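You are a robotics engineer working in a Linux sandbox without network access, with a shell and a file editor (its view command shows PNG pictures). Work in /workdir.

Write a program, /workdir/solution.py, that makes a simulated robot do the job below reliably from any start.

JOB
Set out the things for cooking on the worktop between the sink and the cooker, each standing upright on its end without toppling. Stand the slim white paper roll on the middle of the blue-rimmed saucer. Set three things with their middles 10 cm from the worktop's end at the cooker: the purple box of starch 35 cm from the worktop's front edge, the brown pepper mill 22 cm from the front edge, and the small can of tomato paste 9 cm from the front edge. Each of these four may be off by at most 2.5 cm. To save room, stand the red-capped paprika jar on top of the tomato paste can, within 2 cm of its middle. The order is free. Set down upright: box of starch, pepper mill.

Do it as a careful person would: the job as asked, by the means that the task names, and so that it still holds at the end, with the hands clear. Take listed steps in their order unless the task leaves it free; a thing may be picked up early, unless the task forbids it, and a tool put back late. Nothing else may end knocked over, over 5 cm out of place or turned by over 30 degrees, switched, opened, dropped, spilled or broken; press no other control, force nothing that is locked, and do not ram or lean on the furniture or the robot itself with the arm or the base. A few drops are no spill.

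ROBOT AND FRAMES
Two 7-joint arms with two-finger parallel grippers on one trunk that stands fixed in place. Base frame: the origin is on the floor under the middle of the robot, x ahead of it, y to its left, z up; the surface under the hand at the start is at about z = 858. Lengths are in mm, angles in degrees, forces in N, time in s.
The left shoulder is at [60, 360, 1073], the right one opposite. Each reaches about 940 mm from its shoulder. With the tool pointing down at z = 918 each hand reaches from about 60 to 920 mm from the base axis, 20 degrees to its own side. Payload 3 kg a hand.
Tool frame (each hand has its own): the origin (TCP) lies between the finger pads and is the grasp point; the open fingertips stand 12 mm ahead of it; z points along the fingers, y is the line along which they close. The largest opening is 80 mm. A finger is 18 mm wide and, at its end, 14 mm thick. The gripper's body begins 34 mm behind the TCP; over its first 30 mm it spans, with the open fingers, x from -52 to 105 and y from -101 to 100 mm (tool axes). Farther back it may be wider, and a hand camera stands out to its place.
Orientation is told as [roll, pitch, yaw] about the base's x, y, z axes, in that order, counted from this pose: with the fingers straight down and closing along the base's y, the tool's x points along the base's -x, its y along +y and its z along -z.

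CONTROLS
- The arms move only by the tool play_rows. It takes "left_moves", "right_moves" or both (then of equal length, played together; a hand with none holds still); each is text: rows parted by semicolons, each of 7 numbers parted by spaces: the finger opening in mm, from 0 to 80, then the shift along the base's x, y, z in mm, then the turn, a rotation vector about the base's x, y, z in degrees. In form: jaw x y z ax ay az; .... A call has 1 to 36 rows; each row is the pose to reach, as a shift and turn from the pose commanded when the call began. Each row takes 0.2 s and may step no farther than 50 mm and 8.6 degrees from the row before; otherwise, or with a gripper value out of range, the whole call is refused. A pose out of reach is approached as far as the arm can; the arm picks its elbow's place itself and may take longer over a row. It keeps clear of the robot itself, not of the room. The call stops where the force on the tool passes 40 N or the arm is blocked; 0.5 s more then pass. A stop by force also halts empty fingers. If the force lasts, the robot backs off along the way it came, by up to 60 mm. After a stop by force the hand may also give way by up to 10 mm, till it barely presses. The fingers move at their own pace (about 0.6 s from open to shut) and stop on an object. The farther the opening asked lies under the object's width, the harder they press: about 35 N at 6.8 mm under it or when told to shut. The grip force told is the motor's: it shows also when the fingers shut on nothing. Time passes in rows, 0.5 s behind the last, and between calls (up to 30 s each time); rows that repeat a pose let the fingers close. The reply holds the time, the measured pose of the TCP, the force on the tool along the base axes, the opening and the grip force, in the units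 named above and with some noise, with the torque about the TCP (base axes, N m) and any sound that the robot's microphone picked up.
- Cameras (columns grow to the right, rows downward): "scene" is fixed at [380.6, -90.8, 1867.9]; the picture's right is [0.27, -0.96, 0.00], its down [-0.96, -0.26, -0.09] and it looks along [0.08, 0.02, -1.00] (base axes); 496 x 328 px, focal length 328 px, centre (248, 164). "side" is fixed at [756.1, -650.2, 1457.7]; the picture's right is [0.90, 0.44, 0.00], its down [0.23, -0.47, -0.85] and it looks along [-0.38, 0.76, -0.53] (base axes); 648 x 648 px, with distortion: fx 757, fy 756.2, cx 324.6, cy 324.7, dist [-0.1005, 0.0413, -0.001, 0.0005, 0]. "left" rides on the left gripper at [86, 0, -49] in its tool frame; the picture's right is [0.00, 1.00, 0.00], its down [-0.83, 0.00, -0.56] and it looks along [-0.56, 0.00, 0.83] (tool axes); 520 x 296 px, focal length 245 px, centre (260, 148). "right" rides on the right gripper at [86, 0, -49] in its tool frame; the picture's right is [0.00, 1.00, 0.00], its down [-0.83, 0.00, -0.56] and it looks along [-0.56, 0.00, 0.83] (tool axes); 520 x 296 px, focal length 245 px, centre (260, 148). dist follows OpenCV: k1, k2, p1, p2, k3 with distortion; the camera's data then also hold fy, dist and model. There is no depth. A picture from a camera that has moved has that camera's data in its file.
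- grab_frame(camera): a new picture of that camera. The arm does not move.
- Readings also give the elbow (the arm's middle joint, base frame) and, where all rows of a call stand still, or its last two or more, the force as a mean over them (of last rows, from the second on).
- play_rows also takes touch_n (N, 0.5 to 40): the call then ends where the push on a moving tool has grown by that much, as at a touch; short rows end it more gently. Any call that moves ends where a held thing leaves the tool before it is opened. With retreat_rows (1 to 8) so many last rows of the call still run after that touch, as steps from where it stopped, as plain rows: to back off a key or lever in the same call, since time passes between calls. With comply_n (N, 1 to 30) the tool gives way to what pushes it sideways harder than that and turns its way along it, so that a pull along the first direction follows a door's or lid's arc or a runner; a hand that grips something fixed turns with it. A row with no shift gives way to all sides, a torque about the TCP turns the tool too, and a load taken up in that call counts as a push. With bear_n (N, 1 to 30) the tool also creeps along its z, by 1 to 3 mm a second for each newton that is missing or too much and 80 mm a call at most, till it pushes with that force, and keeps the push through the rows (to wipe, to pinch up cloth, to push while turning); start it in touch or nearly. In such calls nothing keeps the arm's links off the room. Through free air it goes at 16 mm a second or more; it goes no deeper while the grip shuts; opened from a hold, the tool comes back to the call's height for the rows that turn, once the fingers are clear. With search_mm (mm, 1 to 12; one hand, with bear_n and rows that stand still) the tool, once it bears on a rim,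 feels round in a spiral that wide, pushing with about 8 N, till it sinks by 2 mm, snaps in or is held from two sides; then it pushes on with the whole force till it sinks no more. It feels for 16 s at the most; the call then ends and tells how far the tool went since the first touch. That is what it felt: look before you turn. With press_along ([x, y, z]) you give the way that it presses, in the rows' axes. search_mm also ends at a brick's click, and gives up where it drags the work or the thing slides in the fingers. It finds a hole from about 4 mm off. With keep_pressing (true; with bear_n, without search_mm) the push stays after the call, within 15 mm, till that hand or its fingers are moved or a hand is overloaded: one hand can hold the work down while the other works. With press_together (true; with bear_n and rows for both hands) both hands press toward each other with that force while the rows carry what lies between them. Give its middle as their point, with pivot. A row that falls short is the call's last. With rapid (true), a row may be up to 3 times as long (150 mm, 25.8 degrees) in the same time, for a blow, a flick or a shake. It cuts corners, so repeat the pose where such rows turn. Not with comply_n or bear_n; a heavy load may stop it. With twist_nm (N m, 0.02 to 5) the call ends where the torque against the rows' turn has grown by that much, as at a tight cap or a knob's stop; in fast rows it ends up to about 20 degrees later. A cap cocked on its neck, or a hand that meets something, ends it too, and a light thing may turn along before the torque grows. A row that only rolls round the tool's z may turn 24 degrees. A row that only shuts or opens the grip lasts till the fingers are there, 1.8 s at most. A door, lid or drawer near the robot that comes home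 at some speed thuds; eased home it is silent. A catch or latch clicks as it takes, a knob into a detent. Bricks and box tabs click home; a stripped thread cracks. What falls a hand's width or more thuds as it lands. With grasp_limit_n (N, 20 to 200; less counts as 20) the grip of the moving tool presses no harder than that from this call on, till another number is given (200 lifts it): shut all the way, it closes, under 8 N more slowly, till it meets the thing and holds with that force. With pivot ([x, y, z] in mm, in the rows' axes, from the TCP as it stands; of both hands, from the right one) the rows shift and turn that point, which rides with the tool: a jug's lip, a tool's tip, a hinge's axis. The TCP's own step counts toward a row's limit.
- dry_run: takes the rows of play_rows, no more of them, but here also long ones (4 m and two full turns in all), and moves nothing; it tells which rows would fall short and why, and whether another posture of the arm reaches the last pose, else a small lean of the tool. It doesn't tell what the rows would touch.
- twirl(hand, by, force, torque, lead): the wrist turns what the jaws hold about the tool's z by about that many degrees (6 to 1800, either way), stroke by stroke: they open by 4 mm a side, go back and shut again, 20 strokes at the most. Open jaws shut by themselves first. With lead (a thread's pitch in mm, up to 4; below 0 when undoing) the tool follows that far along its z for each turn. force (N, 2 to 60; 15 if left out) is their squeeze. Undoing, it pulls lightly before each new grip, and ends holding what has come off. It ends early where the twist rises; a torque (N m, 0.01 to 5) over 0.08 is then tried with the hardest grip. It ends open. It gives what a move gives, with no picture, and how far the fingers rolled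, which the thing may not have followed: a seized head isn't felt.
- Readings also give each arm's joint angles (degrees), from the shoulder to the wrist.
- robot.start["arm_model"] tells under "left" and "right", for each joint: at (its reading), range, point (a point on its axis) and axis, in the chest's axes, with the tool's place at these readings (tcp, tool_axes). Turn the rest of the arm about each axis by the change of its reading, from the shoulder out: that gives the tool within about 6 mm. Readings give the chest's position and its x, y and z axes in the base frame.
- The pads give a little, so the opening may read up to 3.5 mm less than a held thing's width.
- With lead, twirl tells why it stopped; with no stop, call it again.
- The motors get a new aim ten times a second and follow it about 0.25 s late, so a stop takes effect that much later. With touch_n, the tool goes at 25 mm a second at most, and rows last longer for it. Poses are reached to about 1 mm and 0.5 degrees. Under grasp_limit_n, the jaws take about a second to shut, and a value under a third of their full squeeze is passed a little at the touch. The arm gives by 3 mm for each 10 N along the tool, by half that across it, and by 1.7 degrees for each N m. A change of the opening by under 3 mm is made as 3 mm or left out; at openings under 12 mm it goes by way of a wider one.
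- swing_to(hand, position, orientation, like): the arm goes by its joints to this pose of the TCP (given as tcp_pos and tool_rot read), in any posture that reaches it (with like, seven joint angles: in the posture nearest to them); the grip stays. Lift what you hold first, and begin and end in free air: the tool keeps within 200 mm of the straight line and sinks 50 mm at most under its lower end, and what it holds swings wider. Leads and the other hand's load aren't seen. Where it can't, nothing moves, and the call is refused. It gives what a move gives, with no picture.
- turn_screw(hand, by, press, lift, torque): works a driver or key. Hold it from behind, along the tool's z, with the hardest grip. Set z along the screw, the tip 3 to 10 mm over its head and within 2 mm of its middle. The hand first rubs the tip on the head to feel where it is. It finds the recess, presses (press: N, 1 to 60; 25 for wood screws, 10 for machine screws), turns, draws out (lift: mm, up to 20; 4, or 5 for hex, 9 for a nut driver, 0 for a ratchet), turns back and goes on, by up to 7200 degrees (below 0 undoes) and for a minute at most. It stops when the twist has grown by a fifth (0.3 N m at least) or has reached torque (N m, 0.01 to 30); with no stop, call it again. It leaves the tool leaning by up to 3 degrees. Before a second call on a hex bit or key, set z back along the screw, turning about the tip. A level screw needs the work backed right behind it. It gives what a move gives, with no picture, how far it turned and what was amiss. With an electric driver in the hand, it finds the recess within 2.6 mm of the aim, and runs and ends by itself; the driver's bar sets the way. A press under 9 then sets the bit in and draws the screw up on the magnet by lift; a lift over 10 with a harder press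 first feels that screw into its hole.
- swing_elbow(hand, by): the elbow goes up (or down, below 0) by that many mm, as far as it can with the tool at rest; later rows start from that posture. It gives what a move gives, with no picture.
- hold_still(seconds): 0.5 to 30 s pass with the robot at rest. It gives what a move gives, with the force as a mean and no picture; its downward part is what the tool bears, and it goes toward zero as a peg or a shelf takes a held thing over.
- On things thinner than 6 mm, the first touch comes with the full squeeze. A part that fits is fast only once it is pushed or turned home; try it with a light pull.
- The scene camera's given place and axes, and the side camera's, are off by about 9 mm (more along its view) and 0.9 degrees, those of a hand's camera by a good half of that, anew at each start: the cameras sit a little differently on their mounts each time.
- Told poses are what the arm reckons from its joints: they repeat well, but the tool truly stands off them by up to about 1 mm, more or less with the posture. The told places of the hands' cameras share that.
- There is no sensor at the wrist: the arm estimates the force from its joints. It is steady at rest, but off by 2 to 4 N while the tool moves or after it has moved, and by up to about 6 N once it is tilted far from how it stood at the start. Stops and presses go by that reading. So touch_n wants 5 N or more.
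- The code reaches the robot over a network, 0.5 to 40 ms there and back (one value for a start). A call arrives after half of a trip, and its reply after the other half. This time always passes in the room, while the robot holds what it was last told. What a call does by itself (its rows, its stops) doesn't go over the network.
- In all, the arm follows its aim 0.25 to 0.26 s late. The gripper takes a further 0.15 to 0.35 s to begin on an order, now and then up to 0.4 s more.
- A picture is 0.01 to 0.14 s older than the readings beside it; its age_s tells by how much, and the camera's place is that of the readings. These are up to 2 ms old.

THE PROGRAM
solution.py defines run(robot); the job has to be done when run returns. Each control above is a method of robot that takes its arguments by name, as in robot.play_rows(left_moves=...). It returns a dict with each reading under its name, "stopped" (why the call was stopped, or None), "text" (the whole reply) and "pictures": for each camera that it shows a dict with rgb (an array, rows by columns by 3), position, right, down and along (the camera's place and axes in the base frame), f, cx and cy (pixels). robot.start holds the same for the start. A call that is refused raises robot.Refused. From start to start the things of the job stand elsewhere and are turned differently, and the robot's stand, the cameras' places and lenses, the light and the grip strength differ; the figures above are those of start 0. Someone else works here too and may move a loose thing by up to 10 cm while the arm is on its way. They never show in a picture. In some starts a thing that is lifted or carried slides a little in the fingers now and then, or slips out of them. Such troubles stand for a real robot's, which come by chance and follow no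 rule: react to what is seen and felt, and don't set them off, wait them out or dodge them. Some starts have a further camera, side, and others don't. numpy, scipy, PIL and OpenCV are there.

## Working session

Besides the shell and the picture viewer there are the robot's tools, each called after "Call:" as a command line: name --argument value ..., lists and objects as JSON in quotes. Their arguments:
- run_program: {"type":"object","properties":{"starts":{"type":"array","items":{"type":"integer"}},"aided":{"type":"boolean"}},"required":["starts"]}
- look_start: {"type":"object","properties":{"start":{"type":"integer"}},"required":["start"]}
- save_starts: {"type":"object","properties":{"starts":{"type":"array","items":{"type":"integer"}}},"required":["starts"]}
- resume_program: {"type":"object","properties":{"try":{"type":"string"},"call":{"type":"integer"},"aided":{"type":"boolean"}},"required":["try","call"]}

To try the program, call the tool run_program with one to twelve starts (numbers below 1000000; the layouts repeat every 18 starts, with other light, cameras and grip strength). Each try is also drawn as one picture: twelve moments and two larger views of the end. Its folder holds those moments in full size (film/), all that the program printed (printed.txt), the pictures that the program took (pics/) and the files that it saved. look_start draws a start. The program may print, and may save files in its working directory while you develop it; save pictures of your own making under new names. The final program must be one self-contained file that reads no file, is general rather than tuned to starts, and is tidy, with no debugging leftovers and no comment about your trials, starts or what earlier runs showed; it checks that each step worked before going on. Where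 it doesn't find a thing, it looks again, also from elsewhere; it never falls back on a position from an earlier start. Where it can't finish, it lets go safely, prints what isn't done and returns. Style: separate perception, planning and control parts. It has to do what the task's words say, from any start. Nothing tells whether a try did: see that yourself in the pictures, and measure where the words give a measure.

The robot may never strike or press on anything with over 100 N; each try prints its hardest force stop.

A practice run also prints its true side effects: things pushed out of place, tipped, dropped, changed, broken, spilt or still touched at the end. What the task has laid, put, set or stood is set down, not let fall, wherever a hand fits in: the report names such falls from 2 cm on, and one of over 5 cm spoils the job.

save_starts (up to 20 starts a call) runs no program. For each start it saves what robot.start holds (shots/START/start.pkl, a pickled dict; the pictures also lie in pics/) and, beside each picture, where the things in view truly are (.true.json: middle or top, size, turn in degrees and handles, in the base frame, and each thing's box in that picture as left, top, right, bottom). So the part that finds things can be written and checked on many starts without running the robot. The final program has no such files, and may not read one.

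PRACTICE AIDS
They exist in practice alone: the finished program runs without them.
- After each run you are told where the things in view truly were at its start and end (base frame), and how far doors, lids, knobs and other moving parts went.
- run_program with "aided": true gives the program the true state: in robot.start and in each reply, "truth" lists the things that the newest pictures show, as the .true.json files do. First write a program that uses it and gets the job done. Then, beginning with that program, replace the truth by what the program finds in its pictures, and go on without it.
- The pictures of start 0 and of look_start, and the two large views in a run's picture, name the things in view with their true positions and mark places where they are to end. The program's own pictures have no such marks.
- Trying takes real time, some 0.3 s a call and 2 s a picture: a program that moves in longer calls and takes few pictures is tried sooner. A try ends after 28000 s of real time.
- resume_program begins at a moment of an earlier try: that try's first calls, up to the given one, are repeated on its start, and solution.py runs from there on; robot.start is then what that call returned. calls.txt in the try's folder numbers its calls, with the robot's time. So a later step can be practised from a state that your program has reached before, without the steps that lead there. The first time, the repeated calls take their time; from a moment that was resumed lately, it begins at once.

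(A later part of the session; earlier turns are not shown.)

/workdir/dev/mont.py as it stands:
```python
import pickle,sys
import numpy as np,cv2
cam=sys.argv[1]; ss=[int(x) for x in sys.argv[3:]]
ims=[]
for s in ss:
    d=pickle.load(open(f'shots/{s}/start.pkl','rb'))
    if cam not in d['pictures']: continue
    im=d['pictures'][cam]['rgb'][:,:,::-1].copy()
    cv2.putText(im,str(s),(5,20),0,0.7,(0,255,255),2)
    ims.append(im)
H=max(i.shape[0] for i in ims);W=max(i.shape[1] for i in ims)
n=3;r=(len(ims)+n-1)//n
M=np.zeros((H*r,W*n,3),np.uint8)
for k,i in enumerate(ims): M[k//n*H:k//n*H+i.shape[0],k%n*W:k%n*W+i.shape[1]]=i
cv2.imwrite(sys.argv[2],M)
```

View /workdir/dev/m1.png

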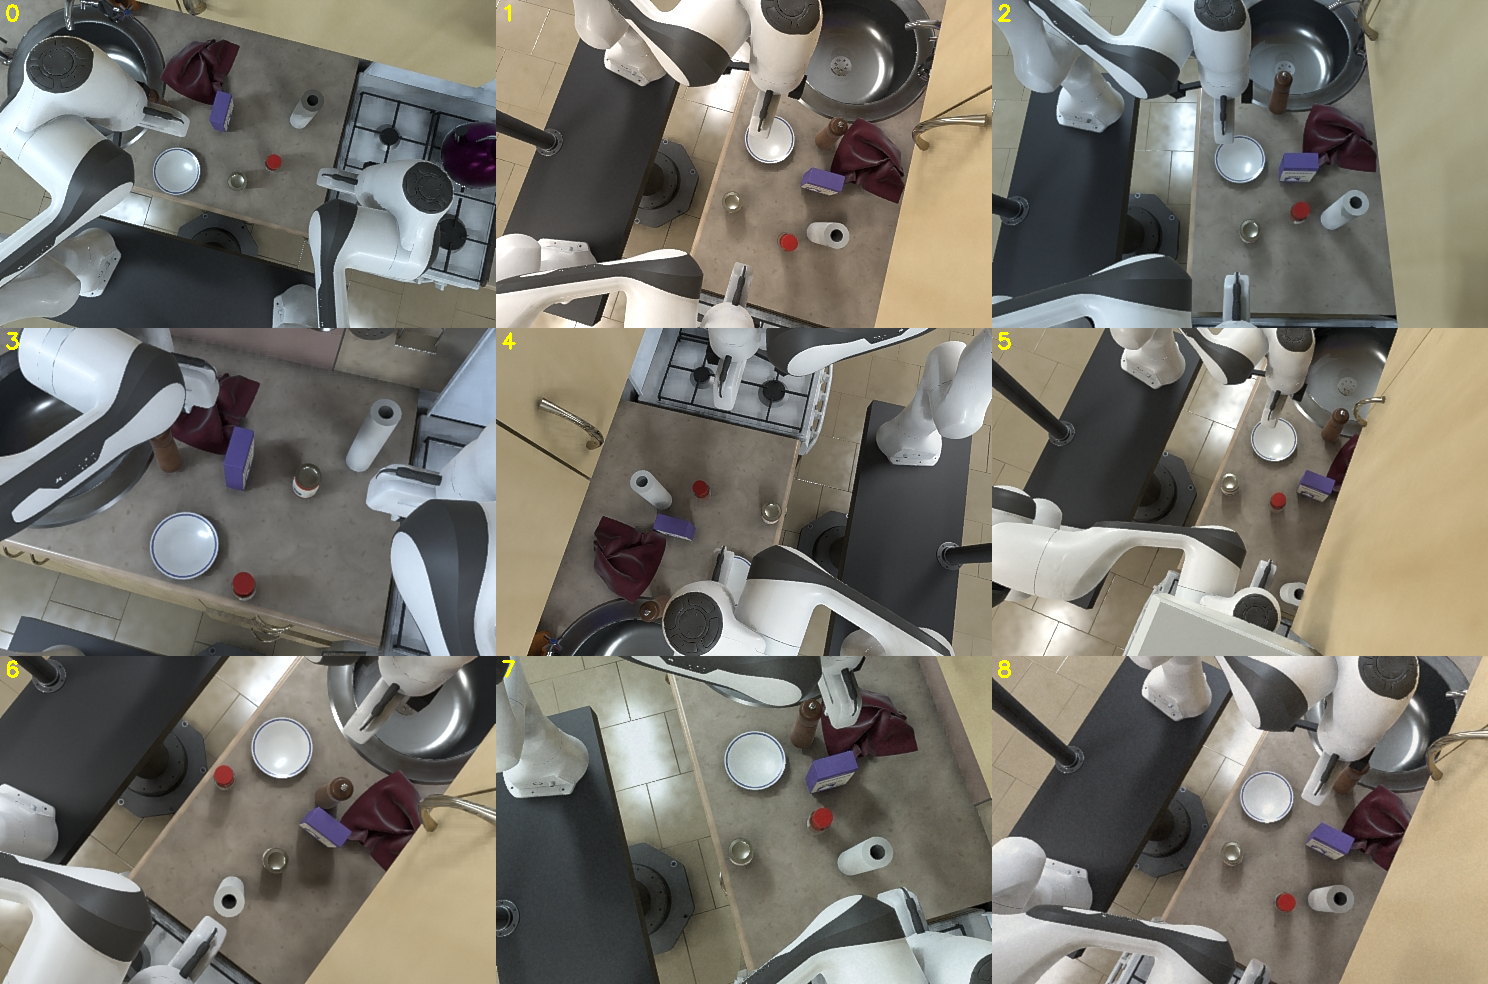

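View /workdir/dev/m2.png

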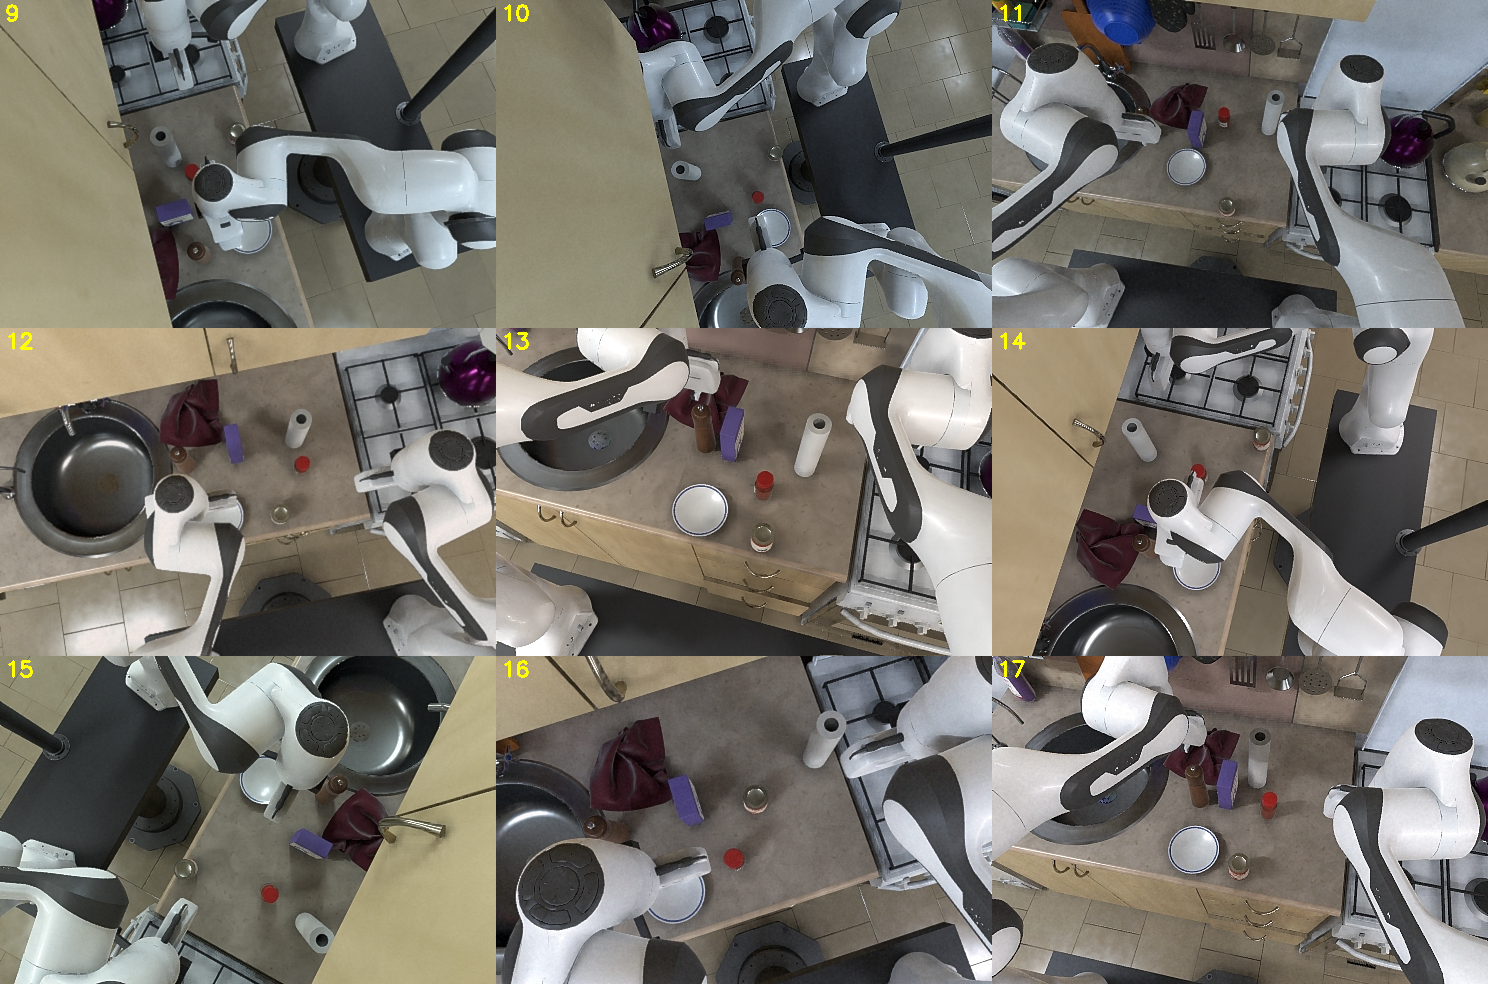

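```bash
cd /workdir; python3 dev/mont.py side dev/m1.png 1 2 3 4 5 6; python3 dev/mont.py right dev/m2.png 1 2 3 4 5 6 7 8 9 10 11 12; python3 dev/mont.py left dev/m3.png 1 2 3 4 5 6 7 8 9 10 11 12
python3 - <<'E'
import pickle
for s in range(18):
    d=pickle.load(open(f'shots/{s}/start.pkl','rb'))
    p=d['pictures']['side']; print(s,p['position'],p['along'],p['f'],p['rgb'].shape,p.get('dist'),p.get('model'))
E
```

```text
0 [ 756.1 -650.2 1457.7] [-0.3766  0.7625 -0.5261] 757.0 (648, 648, 3) [-0.1005  0.0413 -0.001   0.0005  0.    ] radial
1 [ 244.7  957.8 1707.4] [ 0.2067 -0.7865 -0.5819] 773.1 (648, 648, 3) [-0.1005  0.0413 -0.001   0.0005  0.    ] radial
2 [ 319.9 1659.  2261.4] [ 0.11   -0.7905 -0.6025] 773.1 (648, 648, 3) [-0.1005  0.0413 -0.001   0.0005  0.    ] radial
3 [  88.  -759.  1798.7] [ 0.3416  0.5953 -0.7273] 773.1 (648, 648, 3) [-0.1005  0.0413 -0.001   0.0005  0.    ] radial
4 [ 332.3 -533.5 1527.2] [ 0.1579  0.7509 -0.6413] 544.3 (648, 648, 3) [-0.1005  0.0413 -0.001   0.0005  0.    ] radial
5 [  73.8  608.1 1464. ] [ 0.5973 -0.619  -0.51  ] 711.0 (648, 648, 3) [-0.1005  0.0413 -0.001   0.0005  0.    ] radial
6 [  61.6 -605.4 1199. ] [ 0.5882  0.7676 -0.2545] 666.4 (648, 648, 3) [-0.1005  0.0413 -0.001   0.0005  0.    ] radial
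7 [ 303.4 -717.6 1475.5] [ 0.1873  0.8111 -0.5541] 615.6 (648, 648, 3) [-0.1005  0.0413 -0.001   0.0005  0.    ] radial
8 [ 128.3  976.4 1615. ] [ 0.2851 -0.821  -0.4946] 773.1 (648, 648, 3) [-0.1005  0.0413 -0.001   0.0005  0.    ] radial
9 [ 203.6 -506.3 1581.2] [ 0.3245  0.6219 -0.7127] 660.2 (648, 648, 3) [-0.1005  0.0413 -0.001   0.0005  0.    ] radial
10 [ 335.9 -669.8 1488.3] [ 0.0543  0.8123 -0.5807] 524.4 (648, 648, 3) [-0.1005  0.0413 -0.001   0.0005  0.    ] radial
11 [ 335.5 1171.1 2126.7] [ 0.1312 -0.7297 -0.6711] 773.1 (648, 648, 3) [-0.1005  0.0413 -0.001   0.0005  0.    ] radial
12 [  322.5 -1097.1  2156.9] [ 0.0964  0.6978 -0.7098] 773.1 (648, 648, 3) [-0.1005  0.0413 -0.001   0.0005  0.    ] radial
13 [  89.8 -695.  1564.2] [ 0.4052  0.6563 -0.6365] 773.1 (648, 648, 3) [-0.1005  0.0413 -0.001   0.0005  0.    ] radial
14 [ 403.9  774.1 1517.4] [ 0.0433 -0.8046 -0.5922] 664.5 (648, 648, 3) [-0.1005  0.0413 -0.001   0.0005  0.    ] radial
15 [ 782.2 -731.9 1186.8] [-0.3596  0.909  -0.2108] 527.1 (648, 648, 3) [-0.1005  0.0413 -0.001   0.0005  0.    ] radial
16 [ 346.9 -624.3 1548.3] [ 0.2235  0.6794 -0.6989] 661.4 (648, 648, 3) [-0.1005  0.0413 -0.001   0.0005  0.    ] radial
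17 [  13.3 -843.3 1728.5] [ 0.4386  0.6413 -0.6296] 773.1 (648, 648, 3) [-0.1005  0.0413 -0.001   0.0005  0.    ] radial
```

View /workdir/dev/m1.png

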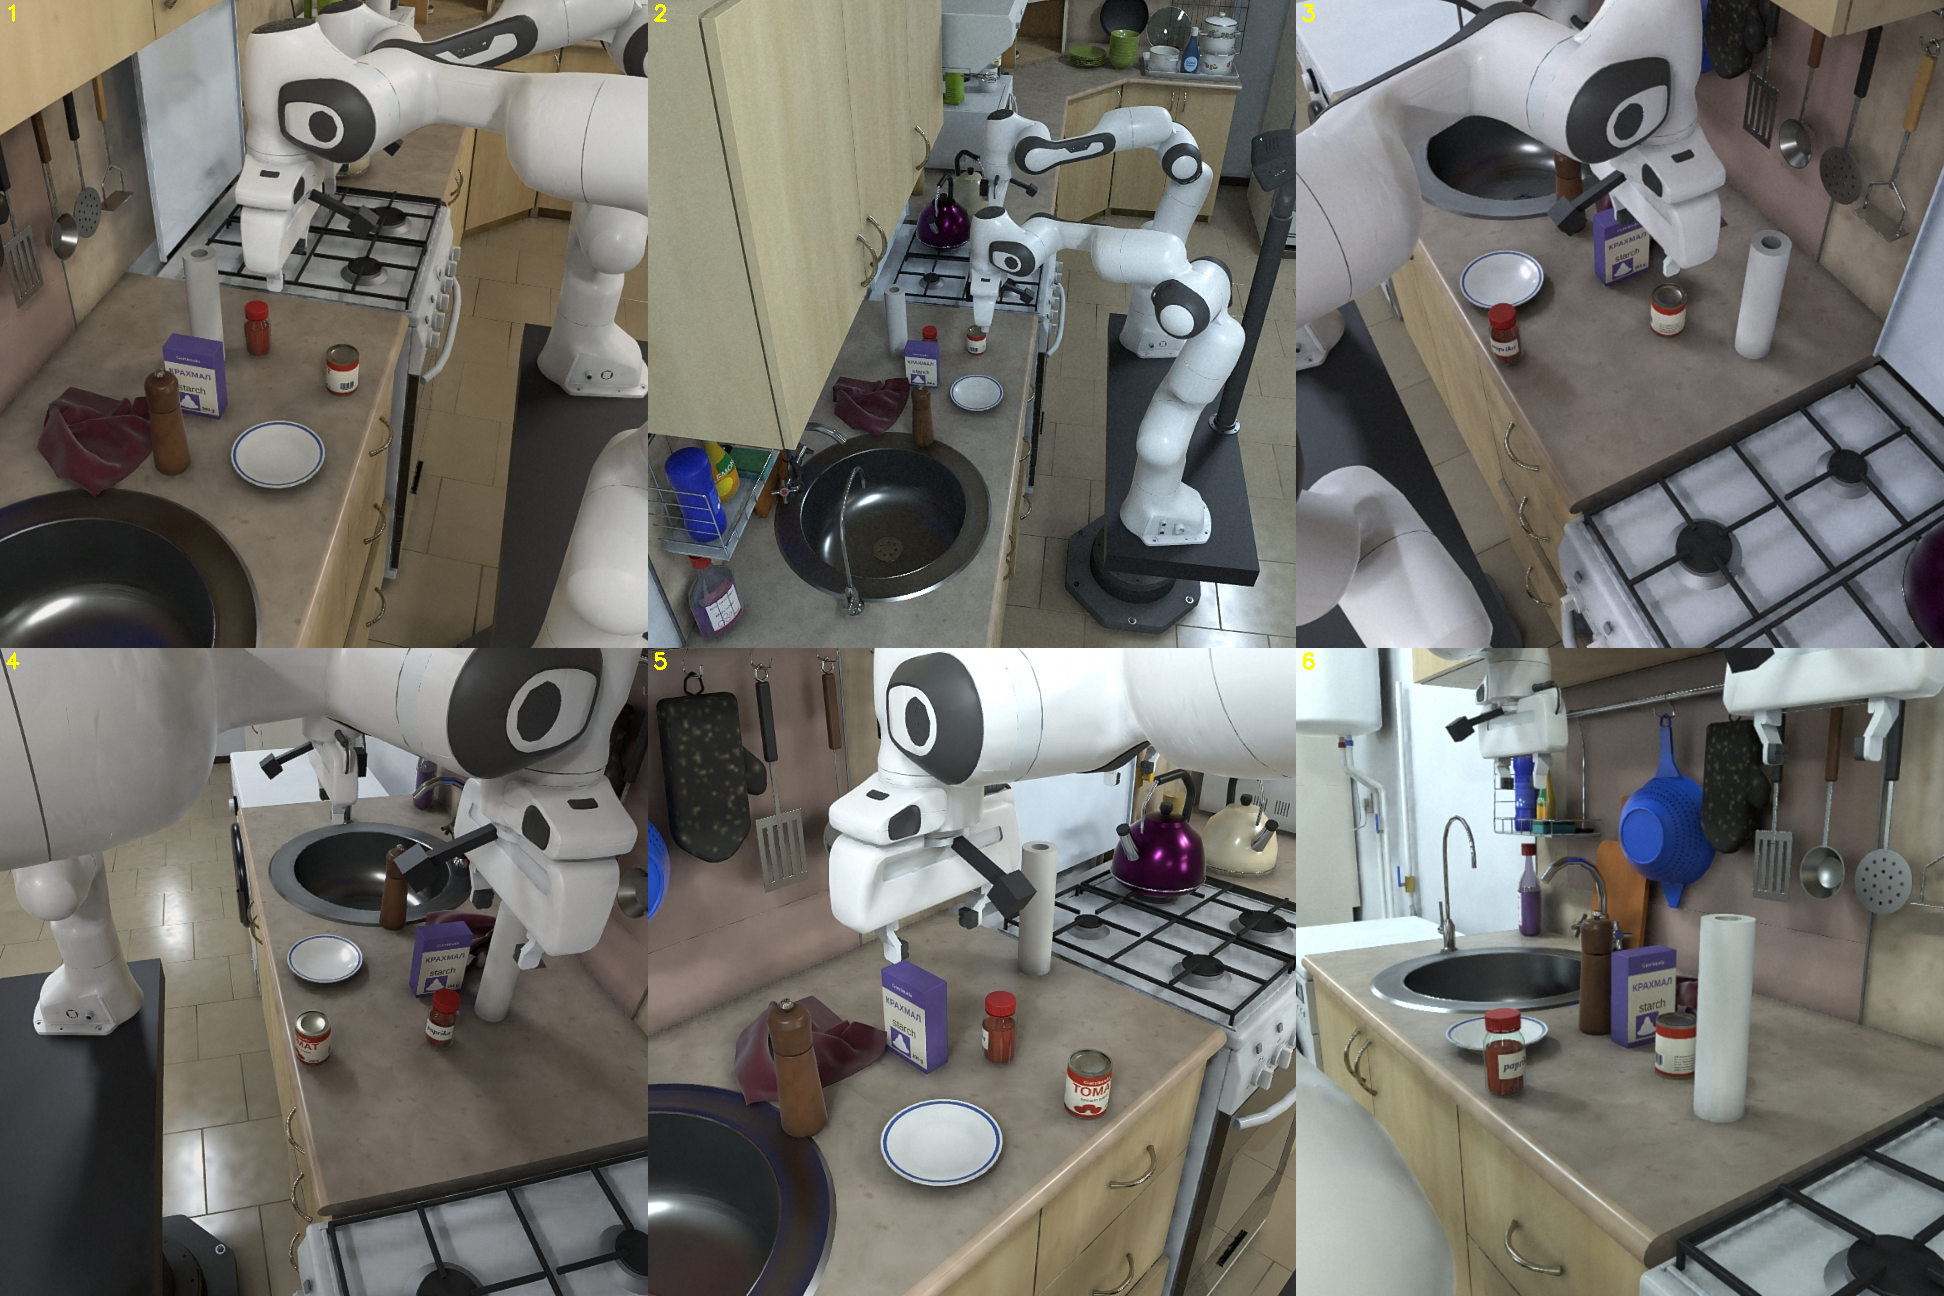

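View /workdir/dev/m2.png

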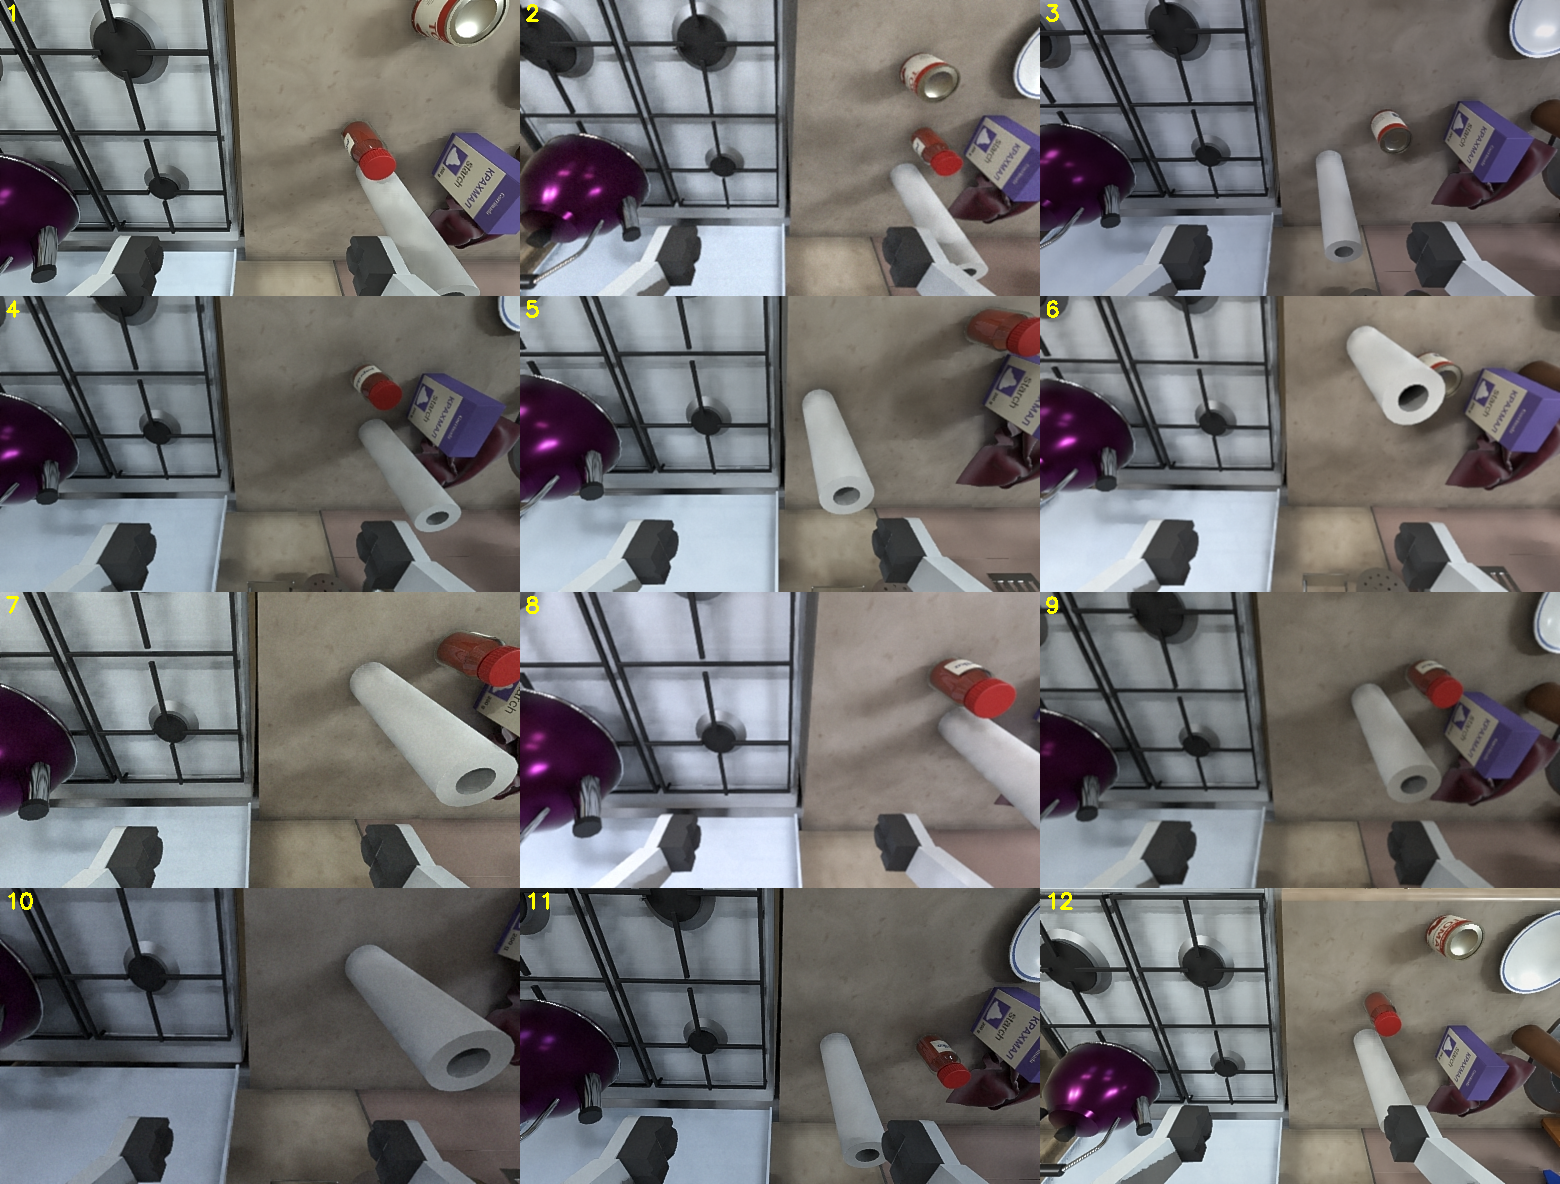

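View /workdir/dev/m3.png

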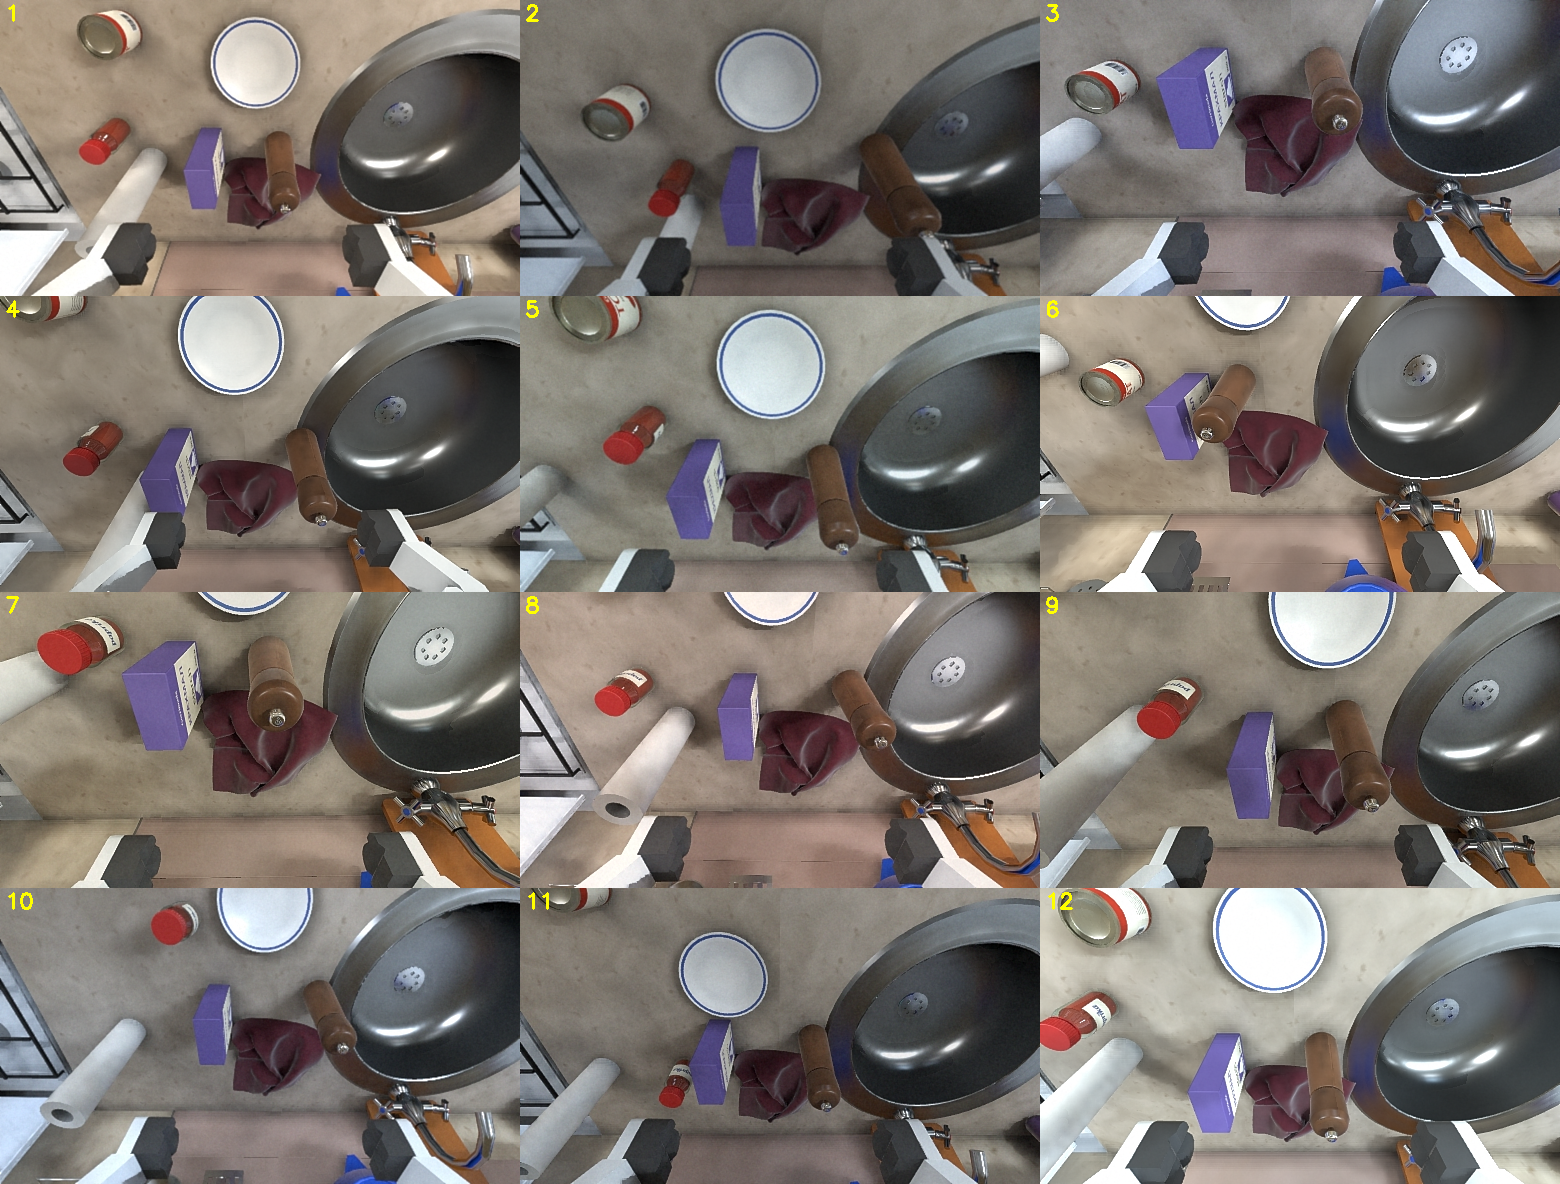

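```bash
cd /workdir; cat > dev/common.py <<'E'
import pickle,json,glob,os
import numpy as np,cv2
def load(s):
    d=pickle.load(open(f'/workdir/shots/{s}/start.pkl','rb'))
    T={}
    for f in glob.glob(f'/workdir/shots/{s}/pics/*.true.json'):
        for t in json.load(open(f))['things']: T[t['name']]=t
    w=T['sink worktop']['top']
    return d,T,np.array([w[0]-210,w[1]-250,0.])
def ray(p,u,v):
    x=np.array([[[u,v]]],float)
    K=np.array([[p['f'],0,p['cx']],[0,p.get('fy',p['f']),p['cy']],[0,0,1]])
    n=cv2.undistortPoints(x,K,np.array(p.get('dist',np.zeros(5)),float))[0,0]
    d=n[0]*np.array(p['right'])+n[1]*np.array(p['down'])+np.array(p['along'])
    return np.array(p['position']),d/np.linalg.norm(d)
def proj(p,X):
    X=np.atleast_2d(X)-p['position']
    R=np.array([p['right'],p['down'],p['along']])
    K=np.array([[p['f'],0,p['cx']],[0,p.get('fy',p['f']),p['cy']],[0,0,1]])
    return cv2.projectPoints(X@R.T,np.zeros(3),np.zeros(3),K,np.array(p.get('dist',np.zeros(5)),float))[0][:,0]
def tri(obs):
    A=np.zeros((3,3));b=np.zeros(3)
    for o,d in obs:
        P=np.eye(3)-np.outer(d,d);A+=P;b+=P@o
    X=np.linalg.solve(A,b)
    return X,[round(float(np.linalg.norm(np.cross(X-o,d))),1) for o,d in obs]
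E
cat > dev/cab.py <<'E'
from common import *
def r(s,c,u,v):
    d,T,o=load(s);p,dd=ray(d['pictures'][c],u,v);return p-o,dd
L=[r(2,'scene',370,0),r(2,'scene',406,327),r(11,'scene',376,20),r(2,'side',149,449),r(12,'scene',0,88),r(1,'side',0,135),r(1,'scene',405,327),r(9,'scene',175,327),r(16,'scene',0,75)]
A=[];b=[]
for o,d in L:
    n=np.array([d[2],-d[0]]);n/=np.linalg.norm(n);A.append(n);b.append(n@o[[0,2]])
x=np.linalg.lstsq(np.array(A),np.array(b),rcond=None)[0];print(x,np.array(A)@x-b)
for o,d in L[2:4]: print(o+d*(x[1]-o[2])/d[2])
# handle tips
print(tri([r(1,'scene',418,143),r(4,'scene',105,116),r(6,'scene',432,170),r(8,'scene',444,122),r(15,'scene',384,176),r(14,'scene',110,112),r(10,'scene',192,259),r(9,'scene',135,142)]))
print(tri([r(1,'scene',490,121),r(4,'scene',42,75),r(15,'scene',443,171),r(14,'scene',82,96),r(10,'scene',160,272)]))
E
cd dev; python3 cab.py
```

```text
[ 289.23473418 1468.12524249] [  4.40713364   0.03430385   7.58292383  -8.15130215 -23.20439368
  -8.44922907  22.00007573   0.61641093   4.33187628]
[ 301.14763895  -13.4214161  1468.12524249]
[ 280.323542   1211.62928076 1468.12524249]
(array([ 271.10598763,  334.73521572, 1504.71037788]), [7.4, 10.1, 10.4, 12.0, 9.4, 8.7, 23.8, 4.8])
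(array([ 283.55921127,  339.66385709, 1596.80398752]), [3.8, 7.2, 9.2, 1.7, 6.4])
```

```bash
cd /workdir; cat > dev/probe_head.py <<'E'
import pickle, time
import numpy as np
from scipy.spatial.transform import Rotation as Rot
R0=np.diag([-1.,1,-1])
def rot(r): return Rot.from_euler('xyz',r,degrees=True).as_matrix()@R0
class M:
    def __init__(s,robot): s.r=robot; s.last=robot.start; s.log=[]
    def rows(s,tg,step=40,jaw=80,n=None):
        d={}
        for h,(p,r) in tg.items():
            d[h]=(np.array(p)-s.last[h+'_tcp_pos'],Rot.from_matrix(rot(r)@rot(s.last[h+'_tool_rot']).T).as_rotvec(degrees=True))
        n=n or int(max(max(np.linalg.norm(a)/step,np.linalg.norm(b)/7.5) for a,b in d.values()))+1
        return {h+'_moves':'; '.join(' '.join('%.2f'%v for v in [jaw,*(a*k/n),*(b*k/n)]) for k in range(1,n+1)) for h,(a,b) in d.items()}
    def go(s,tg,step=40,jaw=80,n=None,**kw):
        t=time.time()
        s.last=s.r.play_rows(**s.rows(tg,step,jaw,n),**kw); s.log.append(s.last)
        print('go',tg,round(time.time()-t,1),list(s.last['pictures']),s.last['stopped']); return s.last
    def grab(s,c):
        t=time.time()
        r=s.r.grab_frame(camera=c); s.log.append(r); print('grab',c,round(time.time()-t,1),list(r)); return r
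    def save(s): pickle.dump([s.r.start]+s.log,open('log.pkl','wb'))
E
cat dev/probe_head.py > solution.py; cat >> solution.py <<'E'
def run(robot):
    m=M(robot)
    s=robot.start
    r=m.go({'left':([350,330,s['left_tcp_pos'][2]],[0,0,0]),'right':([350,-300,s['right_tcp_pos'][2]],[0,0,0])})
    print(r['text']); print([k for k in r])
    r=m.grab('left'); print(r['text'])
    for L,R in [(([340,330,1290],[0,10,-30]),([340,-270,1290],[0,10,30])),
                (([400,400,1250],[0,0,-70]),([400,-330,1250],[0,0,70])),
                (([380,250,1250],[0,30,0]),([380,-200,1250],[0,30,0])),
                (([300,420,1300],[0,0,-45]),([300,-380,1300],[0,0,45]))]:
        r=m.go({'left':L,'right':R})
        print(r['left_joint angles'],r['right_joint angles'],r['left_tcp_pos'],r['left_tool_rot'],r['right_tcp_pos'],r['right_tool_rot'],r['left_ft_force'],r['clock'])
        for c in ('left','right'):
            if c not in r['pictures']: m.grab(c)
    print(robot.dry_run(right_moves='80 300 300 -200 0 0 0; 80 400 700 -300 0 0 0'))
    print(robot.dry_run(right_moves='80 300 300 -200 0 0 0'))
    print(robot.dry_run(right_moves='80 200 200 -200 0 0 -170'))
    m.save()
E
```

```text
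(no output)
```

Call:
run_program --starts '[0,4]' --aided true

```text
start 0: the program ran to its end; ended at 11 s after 17 calls; force stops 0; side effects: none; picture: runs/002_start0/film.png
truly, at the start (base frame, mm): paper towel roll middle [634.0, -185.0, 975.0], turned -72.0 degrees; saucer middle [384.0, 131.0, 879.0], turned -1.0 degrees; box of starch middle [580.0, 40.0, 933.0], turned 180.0 degrees; sink worktop top [500.0, -70.0, 868.0], turned -180.0 degrees; pepper mill middle [552.0, 221.0, 958.0], turned -90.0 degrees; tin middle [401.0, -53.0, 903.0], turned -180.0 degrees; spice jar middle [479.0, -139.0, 915.0], turned -130.0 degrees; burner cap middle [413.0, -463.0, 876.0], turned -90.0 degrees; pan grate middle [533.0, -463.0, 874.0], turned -90.0 degrees; burner cap middle [653.0, -463.0, 876.0], turned -90.0 degrees; turner middle [849.0, 50.0, 1204.0], turned 0.0 degrees; colander middle [824.0, 312.0, 1177.0], turned 176.0 degrees; ladle middle [854.0, -55.0, 1210.0], turned 180.0 degrees; dish rag middle [721.0, 146.0, 880.0], its own corners [[739.0, 149.0, 870.0], [813.0, 52.0, 869.0], [617.0, 61.0, 901.0], [653.0, 238.0, 870.0]], 51% lying open; kettle lid middle [653.0, -703.0, 1037.0], turned 80.0 degrees
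truly, at the end (base frame, mm): paper towel roll middle [634.0, -185.0, 975.0], turned -72.0 degrees; saucer middle [384.0, 131.0, 879.0], turned -1.0 degrees; box of starch middle [580.0, 40.0, 933.0], turned 180.0 degrees; sink worktop top [500.0, -70.0, 868.0], turned -180.0 degrees; pepper mill middle [552.0, 221.0, 958.0], turned -90.0 degrees; tin middle [401.0, -53.0, 903.0], turned -180.0 degrees; spice jar middle [479.0, -139.0, 915.0], turned -130.0 degrees; burner cap middle [413.0, -463.0, 876.0], turned -90.0 degrees
truly, parts that move: mixer tap spout turns from -60 (shut) to 60 (open) degrees: 0 at the start, 0 to 0 on the way, 0 at the end
13.0, -463.0, 876.0], 'size': [72.0, 72.0, 5.0], 'yaw': -90.0, 'tilt': 0, 'foot_top_z': [874.0, 879.0]}], 'pictures': {}}
{'stopped': None, 'text': 'every row is in reach', 'every row is in reach': '', 'truth': [{'name': 'paper towel roll', 'centre': [634.0, -185.0, 975.0], 'size': [56.0, 56.0, 215.0], 'yaw': -72.0, 'tilt': 0, 'foot_top_z': [868.0, 1083.0]}, {'name': 'saucer', 'centre': [384.0, 131.0, 879.0], 'size': [140.0, 140.0, 22.0], 'yaw': -1.0, 'tilt': 0, 'foot_top_z': [868.0, 891.0]}, {'name': 'box of starch', 'centre': [580.0, 40.0, 933.0], 'size': [85.0, 40.0, 130.0], 'yaw': 180.0, 'tilt': 0, 'foot_top_z': [868.0, 998.0]}, {'name': 'sink worktop', 'top': [500.0, -70.0, 868.0], 'size': [340.0, 420.0], 'yaw': -180.0}, {'name': 'pepper mill', 'centre': [552.0, 221.0, 958.0], 'size': [56.0, 56.0, 180.0], 'yaw': -90.0, 'tilt': 0, 'foot_top_z': [868.0, 1048.0]}, {'name': 'tin', 'centre': [401.0, -53.0, 903.0], 'size': [54.0, 53.0, 70.0], 'yaw': -180.0, 'tilt': 0, 'foot_top_z': [868.0, 938.0]}, {'name': 'spice jar', 'centre': [479.0, -139.0, 915.0], 'size': [48.0, 48.0, 95.0], 'yaw': -130.0, 'tilt': 0, 'foot_top_z':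 [868.0, 963.0]}, {'name': 'burner cap', 'centre': [413.0, -463.0, 876.0], 'size': [72.0, 72.0, 5.0], 'yaw': -90.0, 'tilt': 0, 'foot_top_z': [874.0, 879.0]}], 'pictures': {}}
{'stopped': None, 'text': 'every row is in reach', 'every row is in reach': '', 'truth': [{'name': 'paper towel roll', 'centre': [634.0, -185.0, 975.0], 'size': [56.0, 56.0, 215.0], 'yaw': -72.0, 'tilt': 0, 'foot_top_z': [868.0, 1083.0]}, {'name': 'saucer', 'centre': [384.0, 131.0, 879.0], 'size': [140.0, 140.0, 22.0], 'yaw': -1.0, 'tilt': 0, 'foot_top_z': [868.0, 891.0]}, {'name': 'box of starch', 'centre': [580.0, 40.0, 933.0], 'size': [85.0, 40.0, 130.0], 'yaw': 180.0, 'tilt': 0, 'foot_top_z': [868.0, 998.0]}, {'name': 'sink worktop', 'top': [500.0, -70.0, 868.0], 'size': [340.0, 420.0], 'yaw': -180.0}, {'name': 'pepper mill', 'centre': [552.0, 221.0, 958.0], 'size': [56.0, 56.0, 180.0], 'yaw': -90.0, 'tilt': 0, 'foot_top_z': [868.0, 1048.0]}, {'name': 'tin', 'centre': [401.0, -53.0, 903.0], 'size': [54.0, 53.0, 70.0], 'yaw': -180.0, 'tilt': 0, 'foot_top_z': [868.0, 938.0]}, {'name': 'spice jar', 'centre': [479.0, -139.0, 915.0], 'size': [48.0, 48.0, 95.0], 'yaw': -130.0, 'tilt': 0, 'foot_top_z': [868.0, 963.0]}, {'name': 'burner cap', 'centre': [413.0, -463.0, 876.0], 'size': [72.0, 72.0, 5.0], 'yaw': -90.0, 'tilt': 0, 'foot_top_z': [874.0, 879.0]}], 'pictures': {}}

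start 4: the program ran to its end; ended at 13 s after 17 calls; force stops 0; side effects: none; picture: runs/002_start4/film.png
truly, at the start (base frame, mm): paper towel roll middle [756.0, 65.0, 975.0], turned 134.0 degrees; saucer middle [498.0, 240.0, 879.0], turned -137.0 degrees; box of starch middle [680.0, 140.0, 933.0], turned 180.0 degrees; sink worktop top [600.0, 30.0, 868.0], turned 180.0 degrees; pepper mill middle [665.0, 349.0, 958.0], turned 117.0 degrees; tin middle [436.0, 32.0, 903.0], turned -59.0 degrees; spice jar middle [642.0, 20.0, 915.0], turned -34.0 degrees; masher middle [949.0, -145.0, 1216.0], turned 0.0 degrees; skimmer middle [949.0, -50.0, 1206.0], turned 180.0 degrees; pan grate middle [633.0, -363.0, 874.0], turned -90.0 degrees; burner cap middle [513.0, -363.0, 876.0], turned -90.0 degrees; dish rag middle [822.0, 246.0, 880.0], its own corners [[839.0, 248.0, 870.0], [913.0, 151.0, 869.0], [717.0, 160.0, 901.0], [753.0, 338.0, 870.0]], 51% lying open; ladle middle [954.0, 45.0, 1210.0], turned 180.0 degrees; oven mitt middle [947.0, 234.0, 1237.0], turned 34.0 degrees; burner cap middle [753.0, -363.0, 876.0], turned -90.0 degrees
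truly, at the end (base frame, mm): paper towel roll middle [756.0, 65.0, 975.0], turned 134.0 degrees; saucer middle [498.0, 240.0, 879.0], turned -137.0 degrees; box of starch middle [680.0, 140.0, 933.0], turned 180.0 degrees; sink worktop top [600.0, 30.0, 868.0], turned 180.0 degrees; pepper mill middle [665.0, 349.0, 958.0], turned 117.0 degrees; tin middle [436.0, 32.0, 903.0], turned -59.0 degrees; spice jar middle [642.0, 20.0, 915.0], turned -34.0 degrees
truly, parts that move: gas cooker ignition button slides from 0 (shut) to 3 (open) mm: -0 at the start, -0 to -0 on the way, -0 at the end; gas cooker oven light button slides from 0 (shut) to 3 (open) mm: -0 at the start, -0 to -0 on the way, -0 at the end
 mill', 'centre': [665.0, 349.0, 958.0], 'size': [56.0, 56.0, 180.0], 'yaw': 117.0, 'tilt': 0, 'foot_top_z': [868.0, 1048.0]}, {'name': 'tin', 'centre': [436.0, 32.0, 903.0], 'size': [54.0, 53.0, 70.0], 'yaw': -59.0, 'tilt': 0, 'foot_top_z': [868.0, 938.0]}, {'name': 'spice jar', 'centre': [642.0, 20.0, 915.0], 'size': [48.0, 48.0, 95.0], 'yaw': -34.0, 'tilt': 0, 'foot_top_z': [868.0, 963.0]}], 'pictures': {}}
{'stopped': None, 'text': 'every row is in reach', 'every row is in reach': '', 'truth': [{'name': 'paper towel roll', 'centre': [756.0, 65.0, 975.0], 'size': [56.0, 56.0, 215.0], 'yaw': 134.0, 'tilt': 0, 'foot_top_z': [868.0, 1083.0]}, {'name': 'saucer', 'centre': [498.0, 240.0, 879.0], 'size': [140.0, 140.0, 22.0], 'yaw': -137.0, 'tilt': 0, 'foot_top_z': [868.0, 890.0]}, {'name': 'box of starch', 'centre': [680.0, 140.0, 933.0], 'size': [85.0, 40.0, 130.0], 'yaw': 180.0, 'tilt': 0, 'foot_top_z': [868.0, 998.0]}, {'name': 'sink worktop', 'top': [600.0, 30.0, 868.0], 'size': [340.0, 420.0], 'yaw': 180.0}, {'name': 'pepper mill', 'centre': [665.0, 349.0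, 958.0], 'size': [56.0, 56.0, 180.0], 'yaw': 117.0, 'tilt': 0, 'foot_top_z': [868.0, 1048.0]}, {'name': 'tin', 'centre': [436.0, 32.0, 903.0], 'size': [54.0, 53.0, 70.0], 'yaw': -59.0, 'tilt': 0, 'foot_top_z': [868.0, 938.0]}, {'name': 'spice jar', 'centre': [642.0, 20.0, 915.0], 'size': [48.0, 48.0, 95.0], 'yaw': -34.0, 'tilt': 0, 'foot_top_z': [868.0, 963.0]}], 'pictures': {}}
{'stopped': None, 'text': 'every row is in reach', 'every row is in reach': '', 'truth': [{'name': 'paper towel roll', 'centre': [756.0, 65.0, 975.0], 'size': [56.0, 56.0, 215.0], 'yaw': 134.0, 'tilt': 0, 'foot_top_z': [868.0, 1083.0]}, {'name': 'saucer', 'centre': [498.0, 240.0, 879.0], 'size': [140.0, 140.0, 22.0], 'yaw': -137.0, 'tilt': 0, 'foot_top_z': [868.0, 890.0]}, {'name': 'box of starch', 'centre': [680.0, 140.0, 933.0], 'size': [85.0, 40.0, 130.0], 'yaw': 180.0, 'tilt': 0, 'foot_top_z': [868.0, 998.0]}, {'name': 'sink worktop', 'top': [600.0, 30.0, 868.0], 'size': [340.0, 420.0], 'yaw': 180.0}, {'name': 'pepper mill', 'centre': [665.0, 349.0, 958.0], 'size': [56.0, 56.0, 180.0], 'yaw': 117.0, 'tilt': 0, 'foot_top_z': [868.0, 1048.0]}, {'name': 'tin', 'centre': [436.0, 32.0, 903.0], 'size': [54.0, 53.0, 70.0], 'yaw': -59.0, 'tilt': 0, 'foot_top_z': [868.0, 938.0]}, {'name': 'spice jar', 'centre': [642.0, 20.0, 915.0], 'size': [48.0, 48.0, 95.0], 'yaw': -34.0, 'tilt': 0, 'foot_top_z': [868.0, 963.0]}], 'pictures': {}}
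```

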